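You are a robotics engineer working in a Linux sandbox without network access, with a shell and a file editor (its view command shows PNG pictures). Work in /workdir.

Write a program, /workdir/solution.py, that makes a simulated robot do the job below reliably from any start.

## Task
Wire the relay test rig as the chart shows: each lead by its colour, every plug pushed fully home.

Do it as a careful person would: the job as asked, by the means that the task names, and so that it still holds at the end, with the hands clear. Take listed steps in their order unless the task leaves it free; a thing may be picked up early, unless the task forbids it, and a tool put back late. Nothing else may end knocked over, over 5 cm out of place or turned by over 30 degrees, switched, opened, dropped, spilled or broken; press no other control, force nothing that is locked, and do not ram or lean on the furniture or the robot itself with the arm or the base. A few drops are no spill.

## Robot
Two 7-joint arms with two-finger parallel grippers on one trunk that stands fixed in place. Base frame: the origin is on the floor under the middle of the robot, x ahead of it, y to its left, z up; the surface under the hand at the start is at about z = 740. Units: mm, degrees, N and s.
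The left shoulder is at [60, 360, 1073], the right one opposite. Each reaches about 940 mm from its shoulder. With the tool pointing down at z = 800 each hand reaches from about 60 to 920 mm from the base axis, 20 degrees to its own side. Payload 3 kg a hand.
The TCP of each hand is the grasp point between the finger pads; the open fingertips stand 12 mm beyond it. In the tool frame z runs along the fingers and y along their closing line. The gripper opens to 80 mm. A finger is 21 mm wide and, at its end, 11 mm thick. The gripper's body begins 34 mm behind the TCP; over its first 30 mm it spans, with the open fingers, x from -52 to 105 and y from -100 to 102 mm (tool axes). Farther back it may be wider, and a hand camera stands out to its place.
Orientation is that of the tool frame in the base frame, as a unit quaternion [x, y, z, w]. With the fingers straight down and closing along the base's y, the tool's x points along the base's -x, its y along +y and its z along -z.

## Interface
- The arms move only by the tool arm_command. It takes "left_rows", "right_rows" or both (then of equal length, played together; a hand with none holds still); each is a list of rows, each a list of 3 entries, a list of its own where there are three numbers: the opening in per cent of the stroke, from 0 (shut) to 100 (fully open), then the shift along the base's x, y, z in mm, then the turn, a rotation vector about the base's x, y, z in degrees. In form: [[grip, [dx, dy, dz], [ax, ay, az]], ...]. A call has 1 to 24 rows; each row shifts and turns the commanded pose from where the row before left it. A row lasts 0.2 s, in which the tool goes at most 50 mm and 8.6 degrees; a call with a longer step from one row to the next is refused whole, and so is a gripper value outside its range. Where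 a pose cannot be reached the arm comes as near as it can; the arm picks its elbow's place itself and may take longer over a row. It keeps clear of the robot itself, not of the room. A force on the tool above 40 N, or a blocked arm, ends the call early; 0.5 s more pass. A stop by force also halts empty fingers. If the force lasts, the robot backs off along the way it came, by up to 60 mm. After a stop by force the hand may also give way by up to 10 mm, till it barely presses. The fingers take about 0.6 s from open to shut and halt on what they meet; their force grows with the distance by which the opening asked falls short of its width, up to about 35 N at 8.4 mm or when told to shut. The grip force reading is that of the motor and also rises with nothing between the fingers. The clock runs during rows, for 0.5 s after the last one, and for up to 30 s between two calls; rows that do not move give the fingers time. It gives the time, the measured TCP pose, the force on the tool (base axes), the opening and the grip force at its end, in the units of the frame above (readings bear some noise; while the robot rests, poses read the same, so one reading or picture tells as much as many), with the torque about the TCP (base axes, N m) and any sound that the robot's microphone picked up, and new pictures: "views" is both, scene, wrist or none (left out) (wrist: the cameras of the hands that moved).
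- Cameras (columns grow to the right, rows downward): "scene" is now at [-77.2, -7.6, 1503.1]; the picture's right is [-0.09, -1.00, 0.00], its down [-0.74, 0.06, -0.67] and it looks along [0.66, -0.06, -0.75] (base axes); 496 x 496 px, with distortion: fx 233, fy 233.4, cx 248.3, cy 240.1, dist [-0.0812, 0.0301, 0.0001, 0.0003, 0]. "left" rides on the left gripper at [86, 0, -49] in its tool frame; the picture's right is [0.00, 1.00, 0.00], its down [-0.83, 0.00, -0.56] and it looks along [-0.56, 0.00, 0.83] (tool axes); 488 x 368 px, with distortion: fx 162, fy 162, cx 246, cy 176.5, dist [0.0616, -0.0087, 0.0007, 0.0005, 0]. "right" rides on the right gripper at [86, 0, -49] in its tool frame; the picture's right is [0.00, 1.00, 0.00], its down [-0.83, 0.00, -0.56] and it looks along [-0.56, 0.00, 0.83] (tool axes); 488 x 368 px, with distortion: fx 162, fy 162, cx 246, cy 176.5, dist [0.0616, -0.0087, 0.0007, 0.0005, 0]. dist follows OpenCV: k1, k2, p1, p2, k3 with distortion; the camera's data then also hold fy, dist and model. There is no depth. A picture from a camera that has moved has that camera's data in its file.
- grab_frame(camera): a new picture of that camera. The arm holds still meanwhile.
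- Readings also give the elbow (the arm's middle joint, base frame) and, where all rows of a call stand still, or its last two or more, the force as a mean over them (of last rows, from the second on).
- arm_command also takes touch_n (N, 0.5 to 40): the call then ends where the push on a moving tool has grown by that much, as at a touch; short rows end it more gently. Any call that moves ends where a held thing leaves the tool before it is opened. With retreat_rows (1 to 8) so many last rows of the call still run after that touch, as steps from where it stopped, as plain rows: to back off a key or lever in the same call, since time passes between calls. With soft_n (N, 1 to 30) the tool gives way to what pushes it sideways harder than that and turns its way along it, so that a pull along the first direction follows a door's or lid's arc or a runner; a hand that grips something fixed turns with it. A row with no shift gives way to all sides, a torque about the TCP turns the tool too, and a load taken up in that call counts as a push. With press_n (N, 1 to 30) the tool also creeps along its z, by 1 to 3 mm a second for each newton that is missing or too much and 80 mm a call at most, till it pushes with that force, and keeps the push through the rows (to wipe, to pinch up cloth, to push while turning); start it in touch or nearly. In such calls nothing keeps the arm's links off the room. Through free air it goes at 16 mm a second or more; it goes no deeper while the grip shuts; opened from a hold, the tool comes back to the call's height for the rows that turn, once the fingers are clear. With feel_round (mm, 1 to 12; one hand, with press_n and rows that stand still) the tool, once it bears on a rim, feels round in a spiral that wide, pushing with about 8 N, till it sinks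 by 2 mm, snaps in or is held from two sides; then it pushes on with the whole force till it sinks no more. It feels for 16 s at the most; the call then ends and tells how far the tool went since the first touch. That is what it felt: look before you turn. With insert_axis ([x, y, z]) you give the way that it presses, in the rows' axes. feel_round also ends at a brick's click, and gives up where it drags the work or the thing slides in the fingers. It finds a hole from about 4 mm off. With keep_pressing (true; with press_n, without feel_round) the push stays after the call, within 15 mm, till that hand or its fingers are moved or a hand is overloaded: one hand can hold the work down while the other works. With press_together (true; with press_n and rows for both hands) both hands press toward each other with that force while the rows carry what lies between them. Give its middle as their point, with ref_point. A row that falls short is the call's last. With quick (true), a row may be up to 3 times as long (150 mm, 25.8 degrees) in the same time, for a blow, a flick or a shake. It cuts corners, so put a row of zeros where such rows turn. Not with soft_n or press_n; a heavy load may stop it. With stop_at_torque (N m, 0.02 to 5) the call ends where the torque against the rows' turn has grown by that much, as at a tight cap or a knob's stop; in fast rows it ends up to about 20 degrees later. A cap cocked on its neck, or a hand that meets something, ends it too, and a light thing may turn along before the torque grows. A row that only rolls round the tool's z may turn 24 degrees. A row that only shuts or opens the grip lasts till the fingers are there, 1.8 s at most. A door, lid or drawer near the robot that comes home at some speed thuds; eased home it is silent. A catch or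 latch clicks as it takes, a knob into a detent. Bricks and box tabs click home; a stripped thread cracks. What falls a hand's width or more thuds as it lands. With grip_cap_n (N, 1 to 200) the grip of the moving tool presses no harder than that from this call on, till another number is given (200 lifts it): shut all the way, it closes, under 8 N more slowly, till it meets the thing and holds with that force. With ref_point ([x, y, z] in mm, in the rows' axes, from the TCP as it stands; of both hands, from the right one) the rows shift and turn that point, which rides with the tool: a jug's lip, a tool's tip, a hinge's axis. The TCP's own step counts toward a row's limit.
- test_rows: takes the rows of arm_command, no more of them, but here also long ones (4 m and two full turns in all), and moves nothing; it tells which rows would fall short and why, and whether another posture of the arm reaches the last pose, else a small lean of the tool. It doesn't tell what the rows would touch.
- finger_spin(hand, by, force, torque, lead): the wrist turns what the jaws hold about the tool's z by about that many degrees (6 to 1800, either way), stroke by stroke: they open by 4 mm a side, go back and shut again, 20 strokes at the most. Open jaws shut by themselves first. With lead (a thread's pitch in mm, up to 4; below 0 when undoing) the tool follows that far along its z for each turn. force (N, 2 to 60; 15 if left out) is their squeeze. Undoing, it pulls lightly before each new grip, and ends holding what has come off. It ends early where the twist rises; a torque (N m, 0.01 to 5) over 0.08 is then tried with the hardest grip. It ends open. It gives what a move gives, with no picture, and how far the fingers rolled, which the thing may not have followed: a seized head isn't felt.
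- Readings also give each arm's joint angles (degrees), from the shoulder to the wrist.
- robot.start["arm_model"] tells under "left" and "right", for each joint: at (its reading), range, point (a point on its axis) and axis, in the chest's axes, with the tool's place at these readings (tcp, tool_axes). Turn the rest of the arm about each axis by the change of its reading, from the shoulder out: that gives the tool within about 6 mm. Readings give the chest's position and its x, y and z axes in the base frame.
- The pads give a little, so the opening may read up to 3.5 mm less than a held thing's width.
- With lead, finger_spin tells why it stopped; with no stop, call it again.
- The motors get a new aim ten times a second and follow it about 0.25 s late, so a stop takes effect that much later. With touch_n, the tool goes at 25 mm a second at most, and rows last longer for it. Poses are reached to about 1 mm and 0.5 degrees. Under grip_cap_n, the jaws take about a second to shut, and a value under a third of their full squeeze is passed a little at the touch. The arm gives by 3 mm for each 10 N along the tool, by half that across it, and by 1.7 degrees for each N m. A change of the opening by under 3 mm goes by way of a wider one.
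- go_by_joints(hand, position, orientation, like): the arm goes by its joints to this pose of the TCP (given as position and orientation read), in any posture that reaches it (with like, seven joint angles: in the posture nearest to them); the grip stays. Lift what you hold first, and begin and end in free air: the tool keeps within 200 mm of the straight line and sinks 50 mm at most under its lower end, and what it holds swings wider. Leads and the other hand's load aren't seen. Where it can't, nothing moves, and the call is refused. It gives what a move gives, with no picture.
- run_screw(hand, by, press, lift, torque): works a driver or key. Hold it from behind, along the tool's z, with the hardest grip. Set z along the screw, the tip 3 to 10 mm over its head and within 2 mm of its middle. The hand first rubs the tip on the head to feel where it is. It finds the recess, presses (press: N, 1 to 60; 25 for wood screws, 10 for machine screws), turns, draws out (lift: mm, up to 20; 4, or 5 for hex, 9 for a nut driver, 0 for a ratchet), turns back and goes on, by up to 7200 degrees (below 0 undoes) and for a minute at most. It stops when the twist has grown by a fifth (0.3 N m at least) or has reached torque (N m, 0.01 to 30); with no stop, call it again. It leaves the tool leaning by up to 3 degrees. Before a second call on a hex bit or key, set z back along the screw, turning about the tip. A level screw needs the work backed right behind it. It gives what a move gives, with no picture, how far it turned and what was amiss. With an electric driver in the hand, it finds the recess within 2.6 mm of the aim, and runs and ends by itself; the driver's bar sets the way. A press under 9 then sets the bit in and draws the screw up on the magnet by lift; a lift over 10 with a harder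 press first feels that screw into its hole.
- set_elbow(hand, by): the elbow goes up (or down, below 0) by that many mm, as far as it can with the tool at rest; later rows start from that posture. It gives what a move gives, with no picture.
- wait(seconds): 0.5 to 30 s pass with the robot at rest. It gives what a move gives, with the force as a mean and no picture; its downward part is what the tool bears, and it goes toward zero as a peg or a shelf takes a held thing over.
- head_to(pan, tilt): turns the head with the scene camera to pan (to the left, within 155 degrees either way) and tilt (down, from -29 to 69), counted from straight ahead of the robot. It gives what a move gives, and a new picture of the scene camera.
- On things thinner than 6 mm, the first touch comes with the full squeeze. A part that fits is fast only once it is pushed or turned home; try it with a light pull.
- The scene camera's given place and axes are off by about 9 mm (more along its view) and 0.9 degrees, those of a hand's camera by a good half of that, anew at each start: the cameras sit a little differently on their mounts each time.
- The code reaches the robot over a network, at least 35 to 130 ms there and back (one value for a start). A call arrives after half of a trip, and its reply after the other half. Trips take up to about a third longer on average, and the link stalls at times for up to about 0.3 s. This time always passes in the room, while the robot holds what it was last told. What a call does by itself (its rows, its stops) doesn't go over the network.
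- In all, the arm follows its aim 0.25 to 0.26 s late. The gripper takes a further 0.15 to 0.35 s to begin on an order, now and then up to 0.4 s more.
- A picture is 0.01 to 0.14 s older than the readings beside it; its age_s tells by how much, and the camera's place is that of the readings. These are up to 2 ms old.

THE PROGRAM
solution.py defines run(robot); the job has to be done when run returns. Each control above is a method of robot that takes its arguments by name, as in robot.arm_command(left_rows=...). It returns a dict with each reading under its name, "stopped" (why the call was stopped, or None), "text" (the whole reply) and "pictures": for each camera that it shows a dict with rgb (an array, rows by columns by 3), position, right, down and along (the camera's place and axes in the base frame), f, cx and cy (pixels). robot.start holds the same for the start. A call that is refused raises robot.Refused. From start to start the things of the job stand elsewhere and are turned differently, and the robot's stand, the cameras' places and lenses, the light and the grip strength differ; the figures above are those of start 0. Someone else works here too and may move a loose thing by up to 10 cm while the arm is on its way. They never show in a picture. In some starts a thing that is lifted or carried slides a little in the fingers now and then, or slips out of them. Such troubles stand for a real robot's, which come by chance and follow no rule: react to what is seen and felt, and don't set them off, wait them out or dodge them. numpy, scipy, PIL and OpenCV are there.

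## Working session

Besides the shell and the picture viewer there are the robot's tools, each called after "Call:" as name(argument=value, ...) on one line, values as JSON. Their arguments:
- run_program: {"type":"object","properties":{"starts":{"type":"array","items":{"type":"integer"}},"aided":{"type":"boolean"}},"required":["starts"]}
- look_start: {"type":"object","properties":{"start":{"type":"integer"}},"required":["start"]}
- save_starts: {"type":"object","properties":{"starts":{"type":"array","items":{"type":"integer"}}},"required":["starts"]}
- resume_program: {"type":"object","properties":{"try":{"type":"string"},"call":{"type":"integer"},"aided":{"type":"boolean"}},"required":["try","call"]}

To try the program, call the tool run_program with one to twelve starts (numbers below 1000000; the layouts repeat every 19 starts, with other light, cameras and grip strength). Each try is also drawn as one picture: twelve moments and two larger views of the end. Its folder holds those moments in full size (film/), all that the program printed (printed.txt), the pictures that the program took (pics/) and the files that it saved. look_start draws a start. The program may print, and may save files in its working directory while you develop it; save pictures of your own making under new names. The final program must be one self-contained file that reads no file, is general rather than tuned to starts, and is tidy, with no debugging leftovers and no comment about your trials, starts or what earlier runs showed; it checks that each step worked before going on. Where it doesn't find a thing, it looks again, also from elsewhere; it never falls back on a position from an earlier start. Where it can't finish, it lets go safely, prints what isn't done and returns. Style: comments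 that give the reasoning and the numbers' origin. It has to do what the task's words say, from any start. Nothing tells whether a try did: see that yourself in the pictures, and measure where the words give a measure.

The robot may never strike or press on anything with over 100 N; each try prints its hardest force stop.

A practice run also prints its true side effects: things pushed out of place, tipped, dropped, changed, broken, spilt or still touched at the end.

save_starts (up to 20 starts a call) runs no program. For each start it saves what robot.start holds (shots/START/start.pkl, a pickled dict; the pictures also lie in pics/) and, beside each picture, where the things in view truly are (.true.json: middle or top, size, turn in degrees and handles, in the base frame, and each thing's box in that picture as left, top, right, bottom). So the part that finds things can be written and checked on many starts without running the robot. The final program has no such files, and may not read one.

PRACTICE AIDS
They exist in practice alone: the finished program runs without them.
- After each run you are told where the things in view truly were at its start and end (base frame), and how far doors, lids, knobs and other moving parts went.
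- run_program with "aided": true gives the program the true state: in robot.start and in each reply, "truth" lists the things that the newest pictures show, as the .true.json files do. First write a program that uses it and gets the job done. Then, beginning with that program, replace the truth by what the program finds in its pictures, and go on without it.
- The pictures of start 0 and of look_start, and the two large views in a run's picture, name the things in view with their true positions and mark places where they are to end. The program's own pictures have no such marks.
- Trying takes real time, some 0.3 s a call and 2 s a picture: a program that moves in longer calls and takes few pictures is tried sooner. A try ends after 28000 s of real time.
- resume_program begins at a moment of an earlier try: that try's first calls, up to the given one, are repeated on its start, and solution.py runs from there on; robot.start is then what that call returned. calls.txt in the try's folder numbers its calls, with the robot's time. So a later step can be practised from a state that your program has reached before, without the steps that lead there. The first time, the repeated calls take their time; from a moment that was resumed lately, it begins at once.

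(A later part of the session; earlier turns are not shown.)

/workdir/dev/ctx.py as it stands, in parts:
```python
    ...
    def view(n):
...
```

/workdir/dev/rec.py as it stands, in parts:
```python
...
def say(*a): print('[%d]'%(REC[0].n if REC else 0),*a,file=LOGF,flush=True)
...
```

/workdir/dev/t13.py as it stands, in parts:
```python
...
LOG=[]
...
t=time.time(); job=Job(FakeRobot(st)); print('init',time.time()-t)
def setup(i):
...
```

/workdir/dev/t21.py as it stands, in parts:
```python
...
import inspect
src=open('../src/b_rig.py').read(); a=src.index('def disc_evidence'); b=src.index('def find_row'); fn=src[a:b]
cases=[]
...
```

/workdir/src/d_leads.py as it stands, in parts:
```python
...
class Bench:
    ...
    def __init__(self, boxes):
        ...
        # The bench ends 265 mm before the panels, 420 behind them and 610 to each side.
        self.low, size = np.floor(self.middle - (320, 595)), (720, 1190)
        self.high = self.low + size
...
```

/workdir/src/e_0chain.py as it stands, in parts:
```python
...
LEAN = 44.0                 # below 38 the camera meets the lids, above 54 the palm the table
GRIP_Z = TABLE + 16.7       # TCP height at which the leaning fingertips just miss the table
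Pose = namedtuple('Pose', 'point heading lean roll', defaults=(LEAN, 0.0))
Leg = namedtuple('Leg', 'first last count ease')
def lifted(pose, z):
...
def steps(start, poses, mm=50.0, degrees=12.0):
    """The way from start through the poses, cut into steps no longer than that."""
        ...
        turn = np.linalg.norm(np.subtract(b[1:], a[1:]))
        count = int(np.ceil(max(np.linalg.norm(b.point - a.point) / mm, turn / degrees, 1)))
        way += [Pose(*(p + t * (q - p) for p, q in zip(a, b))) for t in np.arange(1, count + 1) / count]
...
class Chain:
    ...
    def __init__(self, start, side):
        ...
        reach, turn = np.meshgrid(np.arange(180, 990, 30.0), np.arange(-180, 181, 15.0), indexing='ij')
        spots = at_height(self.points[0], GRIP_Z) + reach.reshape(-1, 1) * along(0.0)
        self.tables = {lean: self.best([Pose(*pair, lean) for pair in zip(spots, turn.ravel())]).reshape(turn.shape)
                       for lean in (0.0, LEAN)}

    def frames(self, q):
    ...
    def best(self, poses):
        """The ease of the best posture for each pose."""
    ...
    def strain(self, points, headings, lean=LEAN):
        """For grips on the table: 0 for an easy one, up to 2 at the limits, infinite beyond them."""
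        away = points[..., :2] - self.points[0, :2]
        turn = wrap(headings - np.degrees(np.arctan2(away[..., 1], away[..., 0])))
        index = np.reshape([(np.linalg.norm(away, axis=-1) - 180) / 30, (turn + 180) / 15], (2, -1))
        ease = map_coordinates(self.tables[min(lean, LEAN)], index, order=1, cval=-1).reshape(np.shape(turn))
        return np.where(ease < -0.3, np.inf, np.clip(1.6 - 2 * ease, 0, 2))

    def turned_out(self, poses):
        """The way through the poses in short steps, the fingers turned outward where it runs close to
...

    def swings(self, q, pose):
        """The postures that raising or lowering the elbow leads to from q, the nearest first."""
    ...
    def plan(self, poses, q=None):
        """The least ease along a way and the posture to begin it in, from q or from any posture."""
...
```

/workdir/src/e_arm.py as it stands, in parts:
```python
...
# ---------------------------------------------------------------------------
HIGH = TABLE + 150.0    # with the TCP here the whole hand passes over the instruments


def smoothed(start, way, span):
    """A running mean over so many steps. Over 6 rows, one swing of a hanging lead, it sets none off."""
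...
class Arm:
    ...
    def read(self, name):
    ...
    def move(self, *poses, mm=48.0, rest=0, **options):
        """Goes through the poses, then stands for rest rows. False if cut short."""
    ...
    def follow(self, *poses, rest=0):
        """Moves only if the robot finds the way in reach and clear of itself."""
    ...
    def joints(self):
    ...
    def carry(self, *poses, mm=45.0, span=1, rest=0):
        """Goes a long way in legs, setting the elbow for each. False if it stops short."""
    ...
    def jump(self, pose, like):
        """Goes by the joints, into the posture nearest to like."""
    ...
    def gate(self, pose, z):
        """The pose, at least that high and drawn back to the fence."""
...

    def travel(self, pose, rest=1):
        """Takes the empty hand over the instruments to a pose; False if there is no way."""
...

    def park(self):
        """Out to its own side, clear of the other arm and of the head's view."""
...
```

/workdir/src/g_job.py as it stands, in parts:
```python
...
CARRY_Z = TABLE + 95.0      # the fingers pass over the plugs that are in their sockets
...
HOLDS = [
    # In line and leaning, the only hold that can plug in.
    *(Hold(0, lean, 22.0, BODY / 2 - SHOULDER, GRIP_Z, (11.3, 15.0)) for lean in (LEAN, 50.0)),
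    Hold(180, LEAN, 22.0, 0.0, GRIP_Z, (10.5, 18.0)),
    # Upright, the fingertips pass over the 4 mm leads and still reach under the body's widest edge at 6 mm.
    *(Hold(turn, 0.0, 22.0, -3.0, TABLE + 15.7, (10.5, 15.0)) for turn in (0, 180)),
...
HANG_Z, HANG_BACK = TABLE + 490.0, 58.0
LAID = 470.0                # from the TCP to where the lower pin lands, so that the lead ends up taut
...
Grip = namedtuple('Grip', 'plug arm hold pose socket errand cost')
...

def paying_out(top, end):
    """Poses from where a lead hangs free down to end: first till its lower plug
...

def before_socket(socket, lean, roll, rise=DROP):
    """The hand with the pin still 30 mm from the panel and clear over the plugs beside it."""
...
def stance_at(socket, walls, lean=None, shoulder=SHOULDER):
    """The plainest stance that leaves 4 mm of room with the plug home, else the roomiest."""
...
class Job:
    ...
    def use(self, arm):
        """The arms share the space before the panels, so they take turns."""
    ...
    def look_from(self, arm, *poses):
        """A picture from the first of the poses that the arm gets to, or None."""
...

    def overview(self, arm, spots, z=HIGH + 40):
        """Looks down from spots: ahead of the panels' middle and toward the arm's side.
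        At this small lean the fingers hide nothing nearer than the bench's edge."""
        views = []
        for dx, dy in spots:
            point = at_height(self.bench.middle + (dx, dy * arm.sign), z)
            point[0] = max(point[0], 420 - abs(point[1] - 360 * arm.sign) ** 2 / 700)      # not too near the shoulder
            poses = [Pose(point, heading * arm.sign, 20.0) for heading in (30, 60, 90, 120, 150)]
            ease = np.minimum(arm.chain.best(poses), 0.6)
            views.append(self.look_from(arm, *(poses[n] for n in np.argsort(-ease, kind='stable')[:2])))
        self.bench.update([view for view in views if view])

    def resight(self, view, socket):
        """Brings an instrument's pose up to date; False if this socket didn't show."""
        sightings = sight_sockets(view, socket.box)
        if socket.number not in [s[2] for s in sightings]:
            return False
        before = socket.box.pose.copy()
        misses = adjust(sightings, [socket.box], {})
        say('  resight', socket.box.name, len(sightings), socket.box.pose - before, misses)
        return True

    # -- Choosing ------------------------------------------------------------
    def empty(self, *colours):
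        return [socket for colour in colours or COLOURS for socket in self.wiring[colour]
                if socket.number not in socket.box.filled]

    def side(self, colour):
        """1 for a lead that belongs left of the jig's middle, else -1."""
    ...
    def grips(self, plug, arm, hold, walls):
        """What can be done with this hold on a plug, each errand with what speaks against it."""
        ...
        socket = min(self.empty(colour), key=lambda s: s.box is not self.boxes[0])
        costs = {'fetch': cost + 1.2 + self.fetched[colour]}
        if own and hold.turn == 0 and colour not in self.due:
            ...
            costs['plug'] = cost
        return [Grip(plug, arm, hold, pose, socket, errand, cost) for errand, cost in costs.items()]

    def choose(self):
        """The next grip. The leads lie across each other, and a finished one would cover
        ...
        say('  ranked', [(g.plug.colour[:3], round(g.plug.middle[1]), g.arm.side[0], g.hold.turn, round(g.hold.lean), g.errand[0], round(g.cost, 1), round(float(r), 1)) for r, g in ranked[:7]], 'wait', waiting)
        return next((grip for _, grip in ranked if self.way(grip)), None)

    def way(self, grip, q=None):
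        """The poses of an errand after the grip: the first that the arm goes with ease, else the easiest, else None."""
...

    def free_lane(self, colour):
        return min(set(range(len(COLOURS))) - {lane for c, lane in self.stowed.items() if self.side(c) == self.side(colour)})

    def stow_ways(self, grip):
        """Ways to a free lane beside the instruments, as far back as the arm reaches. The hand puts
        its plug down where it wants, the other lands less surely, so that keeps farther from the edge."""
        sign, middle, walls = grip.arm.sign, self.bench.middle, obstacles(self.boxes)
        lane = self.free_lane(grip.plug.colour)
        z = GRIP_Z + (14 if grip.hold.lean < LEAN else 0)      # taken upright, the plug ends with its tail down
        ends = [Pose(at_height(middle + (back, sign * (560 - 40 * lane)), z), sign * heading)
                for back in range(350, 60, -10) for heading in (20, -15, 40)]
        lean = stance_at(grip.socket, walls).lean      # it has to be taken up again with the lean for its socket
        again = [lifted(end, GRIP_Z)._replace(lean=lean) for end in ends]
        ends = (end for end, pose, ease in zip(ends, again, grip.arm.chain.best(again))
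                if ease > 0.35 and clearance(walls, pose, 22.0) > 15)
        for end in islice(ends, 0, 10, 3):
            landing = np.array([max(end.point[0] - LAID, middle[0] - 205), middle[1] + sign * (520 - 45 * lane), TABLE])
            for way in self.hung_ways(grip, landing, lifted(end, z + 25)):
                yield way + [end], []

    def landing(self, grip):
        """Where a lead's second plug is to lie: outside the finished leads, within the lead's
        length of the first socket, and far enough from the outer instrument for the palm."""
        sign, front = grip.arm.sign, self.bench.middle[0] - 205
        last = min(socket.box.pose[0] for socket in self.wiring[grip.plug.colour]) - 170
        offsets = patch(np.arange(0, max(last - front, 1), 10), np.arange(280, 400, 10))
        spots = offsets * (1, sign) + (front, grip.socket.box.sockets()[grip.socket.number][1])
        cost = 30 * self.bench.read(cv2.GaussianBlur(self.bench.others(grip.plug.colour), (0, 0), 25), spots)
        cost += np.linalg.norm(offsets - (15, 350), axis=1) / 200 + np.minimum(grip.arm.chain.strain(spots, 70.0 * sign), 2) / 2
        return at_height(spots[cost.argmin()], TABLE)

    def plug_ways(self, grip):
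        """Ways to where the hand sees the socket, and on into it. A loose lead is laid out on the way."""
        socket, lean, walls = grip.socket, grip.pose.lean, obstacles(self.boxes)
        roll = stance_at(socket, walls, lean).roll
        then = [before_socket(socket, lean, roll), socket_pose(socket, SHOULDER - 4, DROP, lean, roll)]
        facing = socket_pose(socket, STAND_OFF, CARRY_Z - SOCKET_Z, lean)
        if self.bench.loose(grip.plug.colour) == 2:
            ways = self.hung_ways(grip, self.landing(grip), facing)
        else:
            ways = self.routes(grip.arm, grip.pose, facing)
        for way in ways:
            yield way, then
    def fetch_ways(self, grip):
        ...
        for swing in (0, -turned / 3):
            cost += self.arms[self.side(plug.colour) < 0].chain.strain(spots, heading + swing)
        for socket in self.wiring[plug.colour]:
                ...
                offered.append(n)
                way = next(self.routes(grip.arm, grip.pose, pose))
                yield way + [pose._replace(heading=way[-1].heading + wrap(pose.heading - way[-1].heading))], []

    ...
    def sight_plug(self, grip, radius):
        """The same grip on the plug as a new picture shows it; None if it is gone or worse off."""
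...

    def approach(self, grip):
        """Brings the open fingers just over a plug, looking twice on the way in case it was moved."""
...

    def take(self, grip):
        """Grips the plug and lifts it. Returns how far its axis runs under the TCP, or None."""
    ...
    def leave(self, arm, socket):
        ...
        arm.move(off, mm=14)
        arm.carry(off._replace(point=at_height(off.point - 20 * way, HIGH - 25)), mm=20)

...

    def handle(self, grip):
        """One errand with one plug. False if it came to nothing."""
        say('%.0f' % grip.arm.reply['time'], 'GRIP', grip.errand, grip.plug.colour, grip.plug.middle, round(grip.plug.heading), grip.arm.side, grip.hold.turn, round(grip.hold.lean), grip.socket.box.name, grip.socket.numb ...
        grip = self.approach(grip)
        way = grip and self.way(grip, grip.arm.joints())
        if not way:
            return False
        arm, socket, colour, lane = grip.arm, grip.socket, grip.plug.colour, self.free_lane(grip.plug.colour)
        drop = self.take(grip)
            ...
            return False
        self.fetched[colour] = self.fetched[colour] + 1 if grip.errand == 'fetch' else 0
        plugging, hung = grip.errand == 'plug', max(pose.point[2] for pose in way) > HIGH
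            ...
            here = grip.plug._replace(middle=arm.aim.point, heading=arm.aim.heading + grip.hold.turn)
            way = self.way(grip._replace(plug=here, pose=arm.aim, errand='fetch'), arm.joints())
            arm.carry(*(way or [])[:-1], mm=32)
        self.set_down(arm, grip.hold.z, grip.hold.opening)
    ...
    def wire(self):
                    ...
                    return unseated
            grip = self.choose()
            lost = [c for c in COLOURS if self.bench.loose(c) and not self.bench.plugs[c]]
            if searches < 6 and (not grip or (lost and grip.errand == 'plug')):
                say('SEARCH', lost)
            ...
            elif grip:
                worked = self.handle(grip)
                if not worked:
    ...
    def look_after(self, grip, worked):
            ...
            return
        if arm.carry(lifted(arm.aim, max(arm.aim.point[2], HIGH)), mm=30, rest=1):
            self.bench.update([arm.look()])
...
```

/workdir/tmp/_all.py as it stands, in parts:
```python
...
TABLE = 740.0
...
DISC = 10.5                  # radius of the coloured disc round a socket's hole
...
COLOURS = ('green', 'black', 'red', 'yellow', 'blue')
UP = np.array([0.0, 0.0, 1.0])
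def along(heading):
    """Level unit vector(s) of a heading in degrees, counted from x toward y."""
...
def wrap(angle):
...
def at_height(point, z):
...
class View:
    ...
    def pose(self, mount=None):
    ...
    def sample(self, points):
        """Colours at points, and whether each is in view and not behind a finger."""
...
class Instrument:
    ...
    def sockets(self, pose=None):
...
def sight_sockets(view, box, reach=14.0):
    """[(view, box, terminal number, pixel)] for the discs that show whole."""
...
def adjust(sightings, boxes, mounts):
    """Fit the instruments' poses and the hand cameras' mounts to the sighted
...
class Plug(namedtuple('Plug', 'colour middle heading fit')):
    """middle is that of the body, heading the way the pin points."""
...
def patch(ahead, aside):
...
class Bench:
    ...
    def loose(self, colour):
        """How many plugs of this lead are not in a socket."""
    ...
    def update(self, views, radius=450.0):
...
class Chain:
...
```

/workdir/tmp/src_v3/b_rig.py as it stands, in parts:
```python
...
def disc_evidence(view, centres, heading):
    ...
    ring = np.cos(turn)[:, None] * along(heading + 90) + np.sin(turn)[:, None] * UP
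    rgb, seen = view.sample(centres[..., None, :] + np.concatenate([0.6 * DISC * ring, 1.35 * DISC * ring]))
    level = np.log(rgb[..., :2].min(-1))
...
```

```bash
cd /workdir && cp -r src tmp/src_v4a && python3 - <<'EOF'
import re
def sub(f,a,b):
    s=open('src/'+f).read(); assert s.count(a)==1,(f,a[:50],s.count(a)); open('src/'+f,'w').write(s.replace(a,b))
sub('b_rig.py','''    rgb, seen = view.sample(centres[..., None, :] + np.concatenate([0.6 * DISC * ring, 1.35 * DISC * ring]))''',
'''    outside = 1.35 * DISC * ring - 1.2 * UP      # the lettering begins 15 mm over a disc's middle
    rgb, seen = view.sample(centres[..., None, :] + np.concatenate([0.6 * DISC * ring, outside]))''')
sub('d_leads.py','(320, 595)), (720, 1190)','(320, 620)), (740, 1240)')
sub('e_0chain.py','''        spots = at_height(self.points[0], GRIP_Z) + reach.reshape(-1, 1) * along(0.0)
        self.tables = {lean: self.best([Pose(*pair, lean) for pair in zip(spots, turn.ravel())]).reshape(turn.shape)
                       for lean in (0.0, LEAN)}
''','''        self.tables = {}
        for lean, near_z in ((0.0, HIGH), (LEAN, GRIP_Z + 20)):      # close in, it is the lifted hand that lacks room
            spots = self.points[0] * (1, 1, 0) + reach[..., None] * along(0.0) + np.where(reach < 500, near_z, GRIP_Z)[..., None] * UP
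            self.tables[lean] = self.best([Pose(*pair, lean) for pair in zip(spots.reshape(-1, 3), turn.ravel())]).reshape(turn.shape)
''')
sub('e_0chain.py','''Pose = namedtuple(''','''HIGH = TABLE + 150.0        # with the TCP here the whole hand passes over the instruments
Pose = namedtuple(''')
sub('e_arm.py','''HIGH = TABLE + 150.0    # with the TCP here the whole hand passes over the instruments


''','')
s=open('src/e_0chain.py').read(); a=s.index('    def turned_out'); b=s.index('    def swings')
open('src/e_0chain.py','w').write(s[:a]+'''    def polar(self, points):
        """Distance and direction from the shoulder, as seen from above."""
        away = points[..., :2] - self.points[0, :2]
        return np.linalg.norm(away, axis=-1), np.degrees(np.arctan2(away[..., 1], away[..., 0]))

    def variants(self, poses):
        """The way through the poses in short steps: with the fingers turned outward where it runs
        close to the shoulder, and as it is. To keep the wrist off the shoulder takes no turn at
        450 mm and 110 degrees at 260; down at the table the hand comes 35 mm closer."""
        way = [poses[0], *steps(poses[0], poses[1:], 40.0, 8.0)]
        points, heading = np.array([pose.point for pose in way]), np.array([pose.heading for pose in way])
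        reach, bearing = self.polar(points)
        least = 110 * np.sqrt(np.maximum(np.interp(points[:, 2], (GRIP_Z, GRIP_Z + 80), (415, 450)) - reach, 0) / 190)
        more = (least > 0) * (least - self.sign * (heading - bearing))
        number = np.arange(len(way))
        more = np.maximum((more - 8.0 * np.abs(number - number[:, None])).max(1), 0)
        turned = [pose._replace(heading=pose.heading + self.sign * turn) for pose, turn in zip(way, more)]
        return [turned, way] if more.max() > 5 else [way]

'''+s[b:])
sub('e_0chain.py','''        away = points[..., :2] - self.points[0, :2]
        turn = wrap(headings - np.degrees(np.arctan2(away[..., 1], away[..., 0])))
        index = np.reshape([(np.linalg.norm(away, axis=-1) - 180) / 30, (turn + 180) / 15], (2, -1))
''','''        reach, bearing = self.polar(points)
        turn = wrap(headings - bearing)
        index = np.reshape([(reach - 180) / 30, (turn + 180) / 15], (2, -1))
''')
s=open('src/e_arm.py').read(); a=s.index('    def travel'); b=s.index('    def park')
open('src/e_arm.py','w').write(s[:a]+'''    def travel(self, pose, then=()):
        """Takes the empty hand over the instruments to a pose, in a posture
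        that suits the poses to follow. False if there is no way."""
        start, end = lifted(self.aim, max(self.aim.point[2], HIGH)), lifted(pose, max(pose.point[2], HIGH))
        gates = [] if abs(end.point[1] - start.point[1]) < 60 else [self.gate(start, HIGH), self.gate(end, HIGH)]
        way = [start, *(gate for gate in gates if gate.point[0] == self.fence), end]
        ease, way = max(((self.chain.plan([self.aim, *way, end, pose, *then], self.joints())[0], way)
                         for way in self.chain.variants(way)), key=lambda pair: pair[0])
        # By the joints the tool may sink by 50 mm and swing, hence the extra height.
        for outward in (0, 35, 70) if ease < 0.3 else ():
            above = self.gate(pose, HIGH + 80)._replace(heading=pose.heading + outward * self.sign)
            better, like = self.chain.plan([above, end, pose, *then])
            if better > max(ease + 0.15, 0):
                say('    jump', above.point, above.heading, self.read('joint angles'), '%.2f %.2f' % (ease, better))
                self.carry(start, self.gate(start, HIGH + 80))
                if self.jump(above, like):
                    return self.carry(end, pose, rest=1)
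        say('    travel %.2f' % ease, pose.point, pose.heading) if ease < 0.2 else 0
        return ease > -0.1 and self.carry(*way, end, pose, rest=1)

'''+s[b:])
sub('e_0chain.py','''        count = int(np.ceil(max(np.linalg.norm(b.point - a.point) / mm, turn / degrees, 1)))''','''        count = int(np.ceil(max(np.linalg.norm(b.point - a.point) / mm, turn / degrees, 1)))''')
EOF
grep -n "turned_out\|travel(" src/*.py
```

```text
src/e_arm.py:151:    def travel(self, pose, then=()):
src/e_arm.py:176:            self.travel(self.home)
src/g_job.py:128:            if arm.travel(pose):
src/g_job.py:293:            way = arm.chain.turned_out([lifted(start, GRIP_Z + 30), lifted(start, z), lifted(end, z), lifted(end, CARRY_Z)])
src/g_job.py:304:            yield grip.arm.chain.turned_out(paying_out(top, start)[::-1] + paying_out(over, end))
src/g_job.py:400:        grip = arm.travel(lifted(grip.pose, HIGH)) and self.sight_plug(grip, 450.0)
```

```bash
cd /workdir && cat > dev/ed.py <<'EOF'
def sub(f,a,b):
    s=open('/workdir/src/'+f).read(); assert s.count(a)==1,(f,a[:50],s.count(a)); open('/workdir/src/'+f,'w').write(s.replace(a,b))
def between(f,a,b,new):
    s=open('/workdir/src/'+f).read(); assert s.count(a)==1,(f,a); i=s.index(a); j=s.index(b,i); open('/workdir/src/'+f,'w').write(s[:i]+new+s[j:])
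EOF
cd dev && python3 - <<'EOF'
from ed import *
sub('e_0chain.py','''        return [turned, way] if more.max() > 5 else [way]
''','''        return [turned, way] if more.max() > 5 and self.room(turned) >= min(self.room(way), 8) else [way]

    def room(self, way):
        """How close the hand comes to the instruments and the plugs in them."""
        walls = obstacles(self.boxes) if self.boxes else np.zeros((0, 3))
        return min(clearance(walls, pose, 40.0) for pose in way)
''')
between('e_arm.py','    def travel','    def park','''    def easiest(self, poses, then=()):
        """The easiest variant of the way through the poses, and its ease with those to follow."""
        return max(((way[1:], self.chain.plan([self.aim, *way, *then], self.joints())[0])
                    for way in self.chain.variants([self.aim, *poses])), key=lambda pair: pair[1])

    def rise(self, z=HIGH):
        """Straight up; the hand may turn only once the fingers are over what lies on the table."""
        if self.aim.point[2] < GRIP_Z + 30:
            self.move(lifted(self.aim, GRIP_Z + 35), mm=18)
        return self.aim.point[2] > z - 1 or self.carry(*self.easiest([lifted(self.aim, z)])[0], mm=30, rest=1)

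    def travel(self, pose, then=()):
        """Takes the empty hand over the instruments to a pose at least that high,
        in a posture that suits the poses to follow. False if there is no way."""
        if not self.rise() and self.aim.point[2] < HIGH - 10:
            return False
        gates = [self.gate(end, HIGH) for end in (self.aim, pose)
                 if end.point[0] > self.fence and abs(pose.point[1] - self.aim.point[1]) > 60]
        way, ease = self.easiest([*gates, pose], [pose, *then])
        # By the joints the tool may sink by 50 mm and swing, hence the extra height.
        for outward in (0, 35, 70) if ease < 0.3 else ():
            above = self.gate(pose, HIGH + 80)._replace(heading=pose.heading + outward * self.sign)
            better, like = self.chain.plan([above, self.gate(pose, HIGH), pose, *then])
            if better > max(ease + 0.15, 0):
                say('    jump', above.point, above.heading, self.read('joint angles'), '%.2f %.2f' % (ease, better))
                if self.rise(HIGH + 80) and self.carry(self.gate(self.aim, HIGH)) and self.jump(above, like):
                    return self.carry(self.gate(pose, HIGH), pose, rest=1)
                way = self.easiest([*gates[-1:], pose], [pose, *then])[0]
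        say('    travel %.2f' % ease, pose.point, pose.heading) if ease < 0.2 else 0
        return self.carry(*way, pose, rest=1)

''')
EOF
cd .. && grep -n "def carry" -A12 src/e_arm.py | head -3
```

```text
122:    def carry(self, *poses, mm=45.0, span=1, rest=0):
123-        """Goes a long way in legs, setting the elbow for each. False if it stops short."""
124-        way = steps(self.aim, poses, mm, 8.0)
```

```bash
cd /workdir && grep -hE 'refused|  jump' runs/025_start8/q.txt runs/025_start7/q.txt | sed -E 's/array//g; s/ +/ /g' | cut -c1-200 | awk 'NR<=14'; grep -h refused runs/025_start*/q.txt | sed -E 's/.*\] //' | cut -c1-120 | sort | uniq -c; grep -hc '  jump' runs/025_start*/q.txt | xargs
```

```text
[2] jump [ 540. 560. 1080.] 60.0 [ 1.3 -3.9 -10.8 126.6 -49.2 67.7 -65.7]
[8] jump [ 540. -560. 1080.] -60.0 [-11.2 -3.8 1.7 126.6 -48.4 67.3 -65.7]
[107] jump [ 351.9 -314.3 970. ] 30 [-14.2 30.2 78.2 129.6 -59.1 62.5 -49.6]
[109] refused go_by_joints [ 352. -314. 970.] it found no way there; nothing moved
[109] jump [ 351.9 -314.3 970. ] 65 [-20.6 28. 86.1 128.6 -54.7 65.4 -53.2]
[111] refused go_by_joints [ 352. -314. 970.] it found no way there; nothing moved
[113] jump [ 351.9 -314.3 970. ] 60 [-19.2 61.7 96. 126.2 -77.5 92.6 -43.2]
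[115] refused go_by_joints [ 352. -314. 970.] it found no way there; nothing moved
[153] jump [ 351.9 -314.3 970. ] 30 [-13.1 27.7 76.6 129.8 -56.8 60.6 -50.9]
[155] refused go_by_joints [ 352. -314. 970.] it found no way there; nothing moved
[155] jump [ 351.9 -314.3 970. ] 65 [-20.4 24.2 84.9 129.2 -51.3 62.6 -55.2]
[157] refused go_by_joints [ 352. -314. 970.] it found no way there; nothing moved
[159] jump [ 351.9 -314.3 970. ] 60 [-19.3 61.8 96.1 126.3 -77.2 92.6 -43.2]
[161] refused go_by_joints [ 352. -314. 970.] it found no way there; nothing moved
     47 it found no way there; nothing moved
14 32 58 11 18 2 6 72
```

```bash
cd /workdir/dev && python3 - <<'EOF'
from ed import *
between('e_arm.py','    def travel','    def park','''    def direct(self, pose, then):
        gates = [self.gate(end, HIGH) for end in (self.aim, pose)
                 if end.point[0] > self.fence and abs(pose.point[1] - self.aim.point[1]) > 60]
        return self.easiest([*gates, pose], [pose, *then])

    def travel(self, pose, then=()):
        """Takes the empty hand over the instruments to a pose at least that high,
        in a posture that suits the poses to follow. False if there is no way."""
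        if not self.rise() and self.aim.point[2] < HIGH - 10:
            return False
        way, ease = self.direct(pose, then)
        # By the joints the tool may sink by 50 mm and swing, hence the extra height.
        for outward in (0, 35, 70) if ease < 0.3 else ():
            above = self.gate(pose, HIGH + 80)._replace(heading=pose.heading + outward * self.sign)
            better, like = self.chain.plan([above, self.gate(pose, HIGH), pose, *then])
            if better > max(ease + 0.15, 0):
                say('    jump', above.point, above.heading, self.read('joint angles'), '%.2f %.2f' % (ease, better))
                if self.rise(HIGH + 80) and self.carry(self.gate(self.aim, HIGH)) and self.jump(above, like):
                    return self.carry(self.gate(pose, HIGH), pose, rest=1)
                way, ease = self.direct(pose, then)
        say('    travel %.2f' % ease, pose.point, pose.heading) if ease < 0.2 else 0
        return ease > -0.2 and self.carry(*way, pose, rest=1)

''')
f='g_job.py'
between(f,'def paying_out','def before_socket','''def paying_out(top, end, bow=0.0):
    """Poses from where a lead hangs free down to end: first till its lower plug touches, then
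    about round that plug, so that the lead neither drags nor piles up. bow bends the way along y."""
    return [Pose(top.point + (end.point - top.point) * (across, across, down) + (0, bow * np.sin(np.pi * across), 0),
                 *(a + across * (b - a) for a, b in zip(top[1:], end[1:])))
            for across, down in ((0, 0), (0, 0), (0, 0), (0, 0.07), (0.1, 0.18), (0.3, 0.29), (0.55, 0.42), (0.85, 0.72), (1, 1))]


''')
between(f,'    def overview','    # -- Choosing','''    def overview(self, arm, spots, z=HIGH + 40):
        """Looks down from spots: ahead of the panels' middle and toward the arm's side.
        At this small lean the fingers hide nothing nearer than the bench's edge."""
        views = []
        for dx, dy in spots:
            point, view = at_height(self.bench.middle + (dx, dy * arm.sign), z), None
            for looker in sorted(self.arms, key=lambda other: other is not arm):
                x = max(point[0], 420 - abs(point[1] - 360 * looker.sign) ** 2 / 700)      # not too near the shoulder
                poses = [Pose(np.array([x, *point[1:]]), heading * looker.sign, 20.0) for heading in (30, 60, 90, 120, 150)]
                ease = np.minimum(looker.chain.best(poses), 0.6)
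                if not view and ease.max() > 0 and point[1] * looker.sign > -280:      # nor under the other arm
                    view = self.look_from(looker, *(poses[n] for n in np.argsort(-ease, kind='stable')[:2]))
            views.append(view)
        self.bench.update([view for view in views if view])

    def resight(self, view, socket):
        """Brings an instrument's pose up to date; False if too little of it showed."""
        sightings = sight_sockets(view, socket.box)
        if len(sightings) < 2 and socket.number not in [s[2] for s in sightings]:
            return False
        say('  resight', socket.box.name, len(sightings), socket.box.pose)
        adjust(sightings, [socket.box], {})
        say('         ', socket.box.pose)
        return True

''')
between(f,'''        costs = {'fetch': cost + 1.2''','        return [Grip(plug, arm, hold, pose','''        costs, whole = {'fetch': cost + 1.2 + self.fetched[colour]}, self.bench.loose(colour) == 2
        if hold.turn == 0 and own and whole:
            costs['stow'] = cost + (1.0 + self.fetched[colour]) * (colour in self.due)
        if hold.turn == 0 and colour in self.due and (own or not whole) and hold.lean >= stance_at(socket, walls).lean:
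            costs['plug'] = cost
''')
between(f,'    def way(self','    def free_lane','''    def descent(self, grip):
        """From over the instruments down to just over a plug."""
        chain = grip.arm.chain
        ways = chain.variants([lifted(grip.pose, HIGH), lifted(grip.pose, GRIP_Z + 35)])
        return max(ways[::-1], key=lambda way: min(chain.best(way).min(), 0.5))

    def way(self, grip, q=None):
        """The poses of an errand after the grip, and those that follow at a socket:
        the first way that the arm goes with ease, else the easiest, else None."""
        ways = {'fetch': self.fetch_ways, 'stow': self.stow_ways, 'plug': self.plug_ways}[grip.errand](grip)
        start, best, tried = self.descent(grip) if q is None else [grip.arm.aim], None, [0.0]
        for way, then in islice(ways, 10):
            tried.append(grip.arm.chain.plan([*start, grip.pose, *way, *then], q)[0])
            if tried[-1] > max(tried[:-1]):
                best = way, then
            if max(tried) > 0.45 - 0.04 * len(tried):
                break
        say('  way', grip.errand, grip.plug.colour, grip.arm.side, np.array(tried[1:]) * 10, best and best[0][-1][:3])
        return best

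    def routes(self, arm, start, end):
        """Ways from one spot to over another with a plug in the hand: low, so that the
        lead stays on the table, or over the instruments where they are in the way."""
        end = end._replace(heading=start.heading + wrap(end.heading - start.heading))
        need = min(12.0, arm.chain.room([lifted(start, CARRY_Z), lifted(end, CARRY_Z)]))
        for z in (CARRY_Z, HIGH):
            for way in arm.chain.variants([lifted(start, GRIP_Z + 30), lifted(start, z), lifted(end, z), lifted(end, CARRY_Z)]):
                if z == HIGH or arm.chain.room([pose for pose in way if pose.point[2] > z - 1]) >= need:
                    yield way

    def hung_ways(self, grip, landing, end, bow=0.0):
        """Ways that lift a loose lead clear of the others and lay it out from landing to end."""
        start, sign, chain = lifted(grip.pose, GRIP_Z + 30), grip.arm.sign, grip.arm.chain
        # What the lead drags along stays well inside the bench's front edge. That high, the arm reaches less far across.
        top = np.array([self.bench.middle[0] - 110, start.point[1], HANG_Z])
        top[1] = sign * max(sign * top[1], 360 - np.sqrt(max(680 ** 2 - (top[0] - 60) ** 2, 0)))
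        bearing = chain.polar(top)[1]
        top = Pose(top, bearing + sign * max(sign * (start.heading - bearing), 40), start.lean)
        for heading in sign * np.array([50.0, 90.0]):
            over = Pose(at_height(landing + HANG_BACK * along(heading), HANG_Z), heading, start.lean)
            yield from chain.variants(paying_out(top, start)[::-1] + paying_out(over, end, bow))

''')
between(f,'    def stow_ways','    def plug_ways','''    def stow_ways(self, grip):
        """Ways to a free lane beside the instruments, as far back as the arm reaches. Where that leaves
        the lead slack it is laid with its belly inward, so that both plugs point to the arm's own side."""
        sign, middle, walls = grip.arm.sign, self.bench.middle, obstacles(self.boxes)
        lane = self.free_lane(grip.plug.colour)
        z = GRIP_Z + (14 if grip.hold.lean < LEAN else 0)      # taken upright, the plug ends with its tail down
        ends = [Pose(at_height(middle + (back, sign * (535 - 35 * lane)), z), sign * heading)
                for back in range(350, 60, -10) for heading in (35, 10, -15)]
        lean = stance_at(grip.socket, walls).lean      # it has to be taken up again with the lean for its socket
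        again = [lifted(end, GRIP_Z)._replace(lean=lean) for end in ends]
        ends = (end for end, pose, ease in zip(ends, again, grip.arm.chain.best(again))
                if ease > 0.35 and clearance(walls, pose, 22.0) > 15)
        for end in islice(ends, 0, 10, 3):
            landing = np.array([max(end.point[0] - LAID, middle[0] - 190), middle[1] + sign * (520 - 40 * lane), TABLE])
            bow = min(9 * np.sqrt(LAID + 1 - end.point[0] + landing[0]), 100)      # of a circular arc
            for way in self.hung_ways(grip, landing, lifted(end, z + 25), -sign * bow):
                yield way + [end], []

    def strain(self, colour, points, headings):
        """For a grip in line on a plug of this lead; either arm may take the second one."""
        own, other = self.arms[::self.side(colour)]
        strain = own.chain.strain(points, headings)
        return strain if self.bench.loose(colour) == 2 else np.minimum(strain, other.chain.strain(points, headings) + 0.5)

    def landing(self, grip):
        """Where a lead's second plug is to lie: outside the finished leads, within the lead's
        length of the first socket, and far enough from the outer instrument for the palm."""
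        sign, front = grip.arm.sign, self.bench.middle[0] - 205
        last = min(socket.box.pose[0] for socket in self.wiring[grip.plug.colour]) - 170
        offsets = patch(np.arange(0, max(last - front, 1), 10), np.arange(280, 400, 10))
        spots = offsets * (1, sign) + (front, grip.socket.box.sockets()[grip.socket.number][1])
        cost = 30 * self.bench.read(cv2.GaussianBlur(self.bench.others(grip.plug.colour), (0, 0), 25), spots)
        cost += np.linalg.norm(offsets - (15, 350), axis=1) / 200
        # The plug ends about 30 mm farther on and in, turned by its lead to between 40 and 80 degrees.
        for heading in (40, 60, 80):
            cost += np.min([np.minimum(arm.chain.strain(spots + (30, -30 * sign), heading * sign), 2) for arm in self.arms], 0) / 6
        return at_height(spots[cost.argmin()], TABLE)

''')
sub(f,"cost += self.arms[self.side(plug.colour) < 0].chain.strain(spots, heading + swing)","cost += self.strain(plug.colour, spots, heading + swing)")
sub(f,'''                way = next(self.routes(grip.arm, grip.pose, pose))
                yield way + [pose._replace(heading=way[-1].heading + wrap(pose.heading - way[-1].heading))], []''','''                for way in islice(self.routes(grip.arm, grip.pose, pose), 1):
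                    yield way + [pose._replace(heading=way[-1].heading + wrap(pose.heading - way[-1].heading))], []''')
sub(f,"        return next((grip for _, grip in ranked if self.way(grip)), None)","        return next(((grip, way) for _, grip in ranked if (way := self.way(grip))), (None, None))")
between(f,'    def approach','    def take','''    def approach(self, grip, then):
        """Brings the open fingers just over a plug, looking twice on the way in case it was moved."""
        arm = grip.arm
        self.use(arm)
        arm.opening = grip.hold.opening
        top, *down = self.descent(grip)
        grip = arm.travel(top, [*down, grip.pose, *then]) and self.sight_plug(grip, 450.0)
        if not grip or not arm.carry(*self.descent(grip), mm=35, rest=1):
            return None
        return self.sight_plug(grip, 130.0)

''')
sub(f,"    def handle(self, grip):","    def handle(self, grip, plan):")
sub(f,'''        grip = self.approach(grip)
        way = grip and self.way(grip, grip.arm.joints())
        if not way:
            return False
''','''        grip = self.approach(grip, sum(plan, []))
        plan = grip and self.way(grip, grip.arm.joints())
        if not plan:
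            return False
        way = plan[0]
''')
sub(f,'''            way = self.way(grip._replace(plug=here, pose=arm.aim, errand='fetch'), arm.joints())
            arm.carry(*(way or [])[:-1], mm=32)''','''            plan = self.way(grip._replace(plug=here, pose=arm.aim, errand='fetch'), arm.joints())
            arm.carry(*(plan[0][:-1] if plan else ()), mm=32)''')
sub(f,"self.fetched[colour] = self.fetched[colour] + 1 if grip.errand == 'fetch' else 0","self.fetched[colour] = 0 if grip.errand == 'plug' else self.fetched[colour] + (grip.errand == 'fetch' or colour in self.due)")
sub(f,"            grip = self.choose()\n","            grip, plan = self.choose()\n")
sub(f,"self.handle(grip)","self.handle(grip, plan)")
sub(f,"        if arm.carry(lifted(arm.aim, max(arm.aim.point[2], HIGH)), mm=30, rest=1):","        if arm.rise():")
sub(f,"        arm.carry(off._replace(point=at_height(off.point - 20 * way, HIGH - 25)), mm=20)","        arm.carry(*arm.easiest([off._replace(point=at_height(off.point - 20 * way, HIGH - 25))])[0], mm=20)")
sub(f,"if searches < 6 and (not grip or (lost and grip.errand == 'plug')):","if searches < (2 if grip else 6) and (not grip or (lost and grip.errand == 'plug')):")
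EOF
python3 --version; cd .. && dev/build.sh; cd dev; cat > t13b.py <<'EOF'
from t13 import *
def attempt(p,errand,holds,arms):
    G=sorted([x for arm in arms for h in holds for x in job.grips(p,arm,h,obstacles(job.boxes)) if x.errand==errand],key=lambda x:x.cost)
    txt='-'
    for x in G:
        w=job.way(x); txt='%s%d'%(x.arm.side[0],max(LOG[-1][4],default=-9))
        if w: return txt,w[0],x
    return txt+'!!',None,None
for i in map(int,sys.argv[1:]):
    setup(i); m=job.bench.middle; t=time.time(); far={}; out=[]
    job.due=[]
    for k,c in enumerate(('red','blue','green','yellow','black')):
        s=job.side(c); p=Plug(c,at_height(m+(-210+25*k,s*(150+40*k)*(-1 if k==4 else 1)),746),s*(75+k*8.)*(-0.6 if k==4 else 1),1.2)
        txt,w,x=attempt(p,'stow',[HOLDS[0 if k%2==0 else 3]],job.arms)
        if w: job.stowed[c]=job.free_lane(c); far[c]=Plug(c,at_height(w[-1].point+12*along(w[-1].heading),746),w[-1].heading,1.2)
        out.append(txt+('x%dh%d'%(w[-1].point[0]-m[0],w[-1].heading) if w else ''))
    print(i,m.round(),'stow',*out); out=[]; job.due=COLOURS
    for c in ('black','yellow','green','blue','red'):
        if c not in far: continue
        s=job.side(c); near=Plug(c,at_height((max(far[c].middle[0]-440,m[0]-190),m[1]+s*450),746),s*165.,1.2)
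        txt,w,x=attempt(far[c],'plug',HOLDS[:2],job.arms); t2,w2,x2=attempt(near,'plug',HOLDS[:2],job.arms); out.append('| '+c[:3]+' '+txt+' '+t2+':'); x=x or x2
        if not x: continue
        L=job.landing(x); x.socket.box.filled[x.socket.number]=c
        for h in (40,60,85):
            txt,w,y=attempt(Plug(c,at_height(L+(30,-30*s,0),746),h*s*1.,1.2),'plug',HOLDS[:2],job.arms); out.append(txt)
        so=job.empty(c)[0]; so.box.filled[so.number]=c
    print('  ',*out,'%.0fs'%(time.time()-t),flush=True)
EOF
(python3 t13b.py 8 9 11 16 17 0 1 2 3 4 > ../tmp/o1.txt 2>&1 &) ; python3 t13b.py 13 14 5 6 7 10 12 15 18 > ../tmp/o2.txt 2>&1; sleep 25; cat ../tmp/o1.txt ../tmp/o2.txt
```

```text
Python 3.13.15
1678 solution.py
init 16.87530517578125
8 [ 537. -114.] stow l7x350h35 -!! l6x350h10 r2x340h-35 l3x350h35
   | bla l7 l10: r10 l6 l8 | yel r3 -!!: l0 l0 r0!! | gre l1 l4: r10 r7 l6 | red l8 l8: r10 l5 l8 24s
9 [527. -32.] stow l7x350h35 -!! l9x350h35 r1x350h-35 l7x350h35
   | bla l7 l7: r10 r7 l5 | yel r3 -!!: l10 l9 l6 | gre l3 l3: r10 r10 l2 | red l4 l4: r10 r7 l4 21s
11 [530. -16.] stow l7x350h35 r-1!! l8x350h35 r2x350h-35 l6x350h10
   | bla l4 -!!: r10 r7 l6 | yel r2 r2: l10 l10 r4 | gre l2 -!!: r10 r10 l3 | red l4 -!!: r10 r7 l4 19s
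16 [531. -26.] stow l8x350h35 r-1!! l9x350h35 r2x350h-35 l6x350h10
   | bla l5 l7: r10 r10 l6 | yel r2 r2: l10 l9 r1 | gre l2 l2: r10 r10 l5 | red l7 l3: r10 r10 l6 21s
17 [ 540. -122.] stow l8x350h35 -!! l9x350h35 r3x340h-35 l3x350h10
   | bla l7 l10: r10 l9 l10 | yel r3 r4: l-10!! l-10!! r2 | gre l6 l6: r10 r7 l6 | red l9 l10: r10 l7 l10 20s
0 [581.  39.] stow l6x310h35 r6x340h-35 l5x270h10 r7x340h-35 -!!
   | yel r4 -!!: l10 r6 r7 | gre l0 l1: l3 l5 l6 | blu r3 -!!: l10 l8 r5 | red l1 l2: r8 r6 l6 21s
1 [650. -23.] stow l8x270h10 r10x240h-35 l3x260h10 r10x210h-10 l1x270h10
   | bla l3 l10: l7 l10 l10 | yel r1 r9: r6 r9 r10 | gre l3 l10: l6 l10 l10 | blu r1 r8: r6 r8 r10 | red l1 l10: l5 l10 l10 22s
2 [675.  26.] stow l6x230h35 r7x240h-35 l5x240h35 r5x250h-35 l3x250h10
   | bla l1 l10: l4 l4 l4 | yel r3 r10: r8 r10 r10 | gre l4 l10: l8 l10 l10 | blu r5 r10: r7 r10 r10 | red l5 l10: l4 l4 l4 19s
3 [720. -26.] stow l4x200h35 r6x190h-35 l5x200h35 r8x200h-10 l1x200h10
   | bla l3 l-1!!: l10 l10 l10 | yel r1 r0!!: r10 r10 r10 | gre l5 l-1!!: l10 l10 l10 | blu r4 r0!!: r10 r10 r10 | red l3 l-1!!: l10 l10 l10 32s
4 [578.  25.] stow l5x330h35 r6x340h-35 l4x340h35 r8x350h-10 l3x320h10
   | bla l3 l4: r10 r10 l7 | yel r1 r5: l10 l10 r7 | gre l2 l2: l3 l5 l6 | blu r4 r4: l10 l8 r6 | red l3 l3: r8 r4 l6 37s
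init 16.481581926345825
13 [730. -32.] stow l4x190h35 r9x160h-35 l3x180h10 r7x180h-10 -!!
   | yel r1 r-10!!: r10 r10 r10 | gre l3 l-10!!: l10 l10 l10 | blu r1 -!!: r10 r10 r10 | red l3 l-10!!: l10 l10 -!! 18s
14 [766.  19.] stow l6x140h35 r7x150h-35 l8x150h10 r6x160h-10 l1x160h10
   | bla l1 l-10!!: l10 l10 l10 | yel r1 r-10!!: r10 r10 r10 | gre l1 l-10!!: l10 l10 l10 | blu r5 r-10!!: r10 r10 r10 | red l5 l-10!!: l10 l10 -!! 27s
5 [587.  27.] stow l5x320h35 r6x330h-35 l6x330h10 r7x340h-10 l3x310h10
   | bla l3 l5: r10 l6 l7 | yel r1 -!!: l10 r6 r7 | gre l0 l2: l3 l5 l7 | blu r4 -!!: l9 r6 r7 | red l3 l3: r8 l6 l6 20s
6 [642. -36.] stow l7x280h10 r9x200h-10 l3x270h10 r10x210h-10 l1x270h-15
   | bla l5 -!!: l6 l10 l10 | yel r1 -!!: r6 r7 r10 | gre l3 -!!: l6 l9 l10 | blu r1 -!!: r6 r7 r10 | red l1 -!!: l6 l10 l10 17s
7 [ 604. -131.] stow l8x280h10 r6x270h-35 l7x290h10 r5x280h-10 -!!
   | yel r3 r3: r5 r5 r7 | gre l1 -!!: l6 l7 l10 | blu r2 r2: r5 r6 r7 | red l1 -!!: l6 l10 l10 21s
10 [592.  81.] stow l5x300h35 r7x300h15 l6x310h10 r10x290h-10 -!!
   | yel r1 -!!: l10 r5 r7 | gre l1 l2: l4 l5 l6 | blu r-2!! -!!: | red l3 l3: l3 l5 -!! 20s
12 [575.  22.] stow l6x330h35 r7x340h-35 l5x340h35 r5x350h-35 l3x350h10
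   | bla l1 l4: r10 r10 l7 | yel r3 -!!: l10 l10 r7 | gre l2 l2: r8 r5 l5 | blu r2 -!!: l9 l7 r6 | red l3 l2: r9 r6 l6 28s
15 [589.  32.] stow l7x300h35 r6x330h-35 l4x270h10 r9x320h-10 l4x330h35
   | bla l4 l6: r10 l6 l7 | yel r3 -!!: l10 r6 r8 | gre l0 l1: r8 r5 l6 | blu r4 -!!: l9 r6 r10 | red l1 l4: r8 l5 l7 27s
18 [573.  24.] stow l7x340h10 r7x340h-10 l5x340h35 r4x320h15 l4x350h10
   | bla l1 l3: r10 r10 l6 | yel r3 -!!: l10 l10 r7 | gre l2 l2: r7 r5 l5 | blu r2 -!!: l7 l8 r7 | red l1 l3: r9 r7 l6 33s
```

```bash
cd /workdir/dev && python3 - <<'EOF'
from ed import *
sub('g_job.py',"bearing + sign * max(sign * (start.heading - bearing), 40)","bearing + sign * np.clip(sign * (start.heading - bearing), 40, 90)")
EOF
cat t14.py | head -20; cat > t22.py <<'EOF'
from t13 import *
def explain(ch,poses):
    way=steps(poses[0],poses[1:]); postures,ease=ch.solve(ch.guesses,poses[:1],16); postures=postures[ease>=min(ease.max(),0.3)]
    while True:
        leg=ch.leg(postures,way); q=leg.first[None]; T=[]
        for p in way[:leg.count]: q,e=ch.solve(q,[p],3); T.append((e[0],p,np.degrees(q[0]).round()))
        e,p,q=min(T,key=lambda t:t[0]); print('   leg',leg.count,'%.2f at'%e,p.point.round(),round(p.heading),q,'best %.2f'%ch.best([p])[0])
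        here,*way=way[leg.count-1:]
        if leg.ease<0 or not way: return
        postures=ch.swings(leg.last,here)
for i,c,dx,y,h in ((0,'green',270,500,10),(1,'yellow',210,500,10),(14,'black',160,465,10),(5,'yellow',340,500,10)):
    setup(i); job.due=COLOURS; s=job.side(c); arm=job.arms[s<0]; m=job.bench.middle
    p=Plug(c,at_height(m+(dx,s*y),746)+12*along(s*h),s*h*1.,1.2)
    x=min([x for hd in HOLDS[:2] for x in job.grips(p,arm,hd,obstacles(job.boxes)) if x.errand=='plug'],key=lambda x:x.cost)
    way,then=job.way(x); print(i,c,LOG[-1][4]); explain(arm.chain,[*job.descent(x),x.pose,*way,*then])
EOF
cd .. ; dev/build.sh; cd dev; python3 t22.py
```

```text
from t13 import *
N='lim j4lo j4hi j2 j3 elz head bulge'.split()
def terms(ch,q):
    q=q.reshape(-1,7); points,axes,_=ch.frames(q); angles,elbow=np.degrees(q),points[:,3]
    bulge=points[:,5]-85*ch.sign*axes[:,5]
    room=np.min([bulge[:,2]-TABLE]+[box.distance(bulge) for box in ch.boxes],0)
    return np.array([(np.degrees(np.minimum(q-ch.low,ch.high-q)).min(1)-1)/15,(angles[:,3]-33)/20,(166-angles[:,3])/10,(angles[:,1]-8)/15,(angles[:,2]+20)/15,(elbow[:,2]-TABLE-220)/80,(np.linalg.norm(elbow[:,:2],axis=1)-200)/60,(room-72)/25])[:,0]
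def explain(ch,poses,q=None):
    way,legs=steps(poses[0],poses[1:] or poses),[]
    if q is None:
        postures,ease=ch.solve(ch.guesses,poses[:1],16); postures=postures[ease>=min(ease.max(),0.3)]
    else: postures=ch.swings(q,poses[0])
    print('steps',len(way))
    while True:
        leg=ch.leg(postures,way); legs.append(leg)
        here=way[leg.count-1]; t=terms(ch,leg.last)
        print(' leg',len(postures),leg.count,'%.2f'%leg.ease,D(leg.first),'->',D(leg.last),here.point,round(here.heading),N[t.argmin()],'%.2f'%t.min(),'best %.2f'%ch.best([here])[0])
        way=way[leg.count:]
        if leg.ease<0 or not way: break
        postures=ch.swings(leg.last,here)
1678 solution.py
init 12.900268077850342
0 green [ 1. -0.  1. -1.]
   leg 3 1.00 at [851. 539. 857.] 10 [ -54.   72.   53.   78. -115.   19. -115.] best 1.00
   leg 9 0.80 at [851. 539. 757.] 10 [ -30.   74.   16.   58. -118.   -1.  -84.] best 0.63
   leg 1 0.50 at [ 703.  539. 1017.] 31 [-31.  15.  11. 116. -97.  10. -78.] best 1.00
   leg 18 0.10 at [ 680.  539. 1044.] 34 [-31.   9.  11. 122. -90.  12. -83.] best 1.00
   leg 6 0.10 at [ 449.  502. 1159.] 68 [-24. -41.  14. 154. -46.  45. -96.] best 1.00
   leg 15 0.08 at [ 480.  300. 1040.] 32 [  6. -28.   8. 160. -75.  31. -72.] best 0.21
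1 yellow [1. 1.]
   leg 3 1.00 at [ 860. -523.  857.] -10 [ -52.   73.   54.   77. -115.   21. -114.] best 1.00
   leg 10 0.68 at [ 860. -523.  757.] -10 [ -28.   74.   15.   58. -113.   -1.  -86.] best 0.47
   leg 18 0.10 at [ 690. -523. 1063.] -36 [-29.   8.  12. 122. -82.  16. -88.] best 1.00
   leg 18 0.10 at [ 500. -439. 1159.] -44 [ -18.  -38.   12.  154.  -47.   29. -107.] best 1.00
   leg 2 1.00 at [621. -81. 811.] 6 [ -11.   44.   44.  120. -124.   56.  -71.] best 1.00
14 black [1. 1.]
   leg 1 0.92 at [926. 484. 857.] 10 [ -40.   84.   61.   57.  -98.   31. -138.] best 1.00
   leg 2 0.93 at [926. 484. 792.] 10 [ -20.   78.   17.   52.  -49.   10. -147.] best 0.77
   leg 12 0.45 at [926. 484. 757.] 10 [ -19.   85.   18.   44.  -48.   10. -150.] best 0.37
   leg 18 0.10 at [ 710.  484. 1126.] 43 [ -13.    5.    5.  116.  -51.   31. -107.] best 1.00
   leg 15 0.10 at [ 624.  281. 1098.] 33 [ -6.  -8.  17. 133. -55.  34. -93.] best 1.00
5 yellow [1. 1. 1. 1.]
   leg 1 0.94 at [ 927. -473.  857.] -10 [ -40.   84.   61.   58.  -99.   32. -136.] best 1.00
   leg 1 0.71 at [ 927. -473.  824.] -10 [ -38.   87.   60.   54. -100.   30. -136.] best 1.00
   leg 1 0.95 at [ 927. -473.  792.] -10 [ -19.   78.   17.   52.  -51.   10. -145.] best 0.80
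   leg 10 0.41 at [ 927. -473.  757.] -10 [ -18.   85.   17.   45.  -50.   10. -147.] best 0.36
   leg 18 0.10 at [ 697. -473. 1058.] -33 [  -9.    7.   -3.  123.  -61.   16. -104.] best 1.00
   leg 18 0.10 at [ 432. -402. 1181.] -76 [ -6. -39.  15. 146. -36.  70. -86.] best 1.00
   leg 2 1.00 at [542. -26. 812.] -2 [   2.   35.   36.  125. -114.   42.  -47.] best 1.00
```

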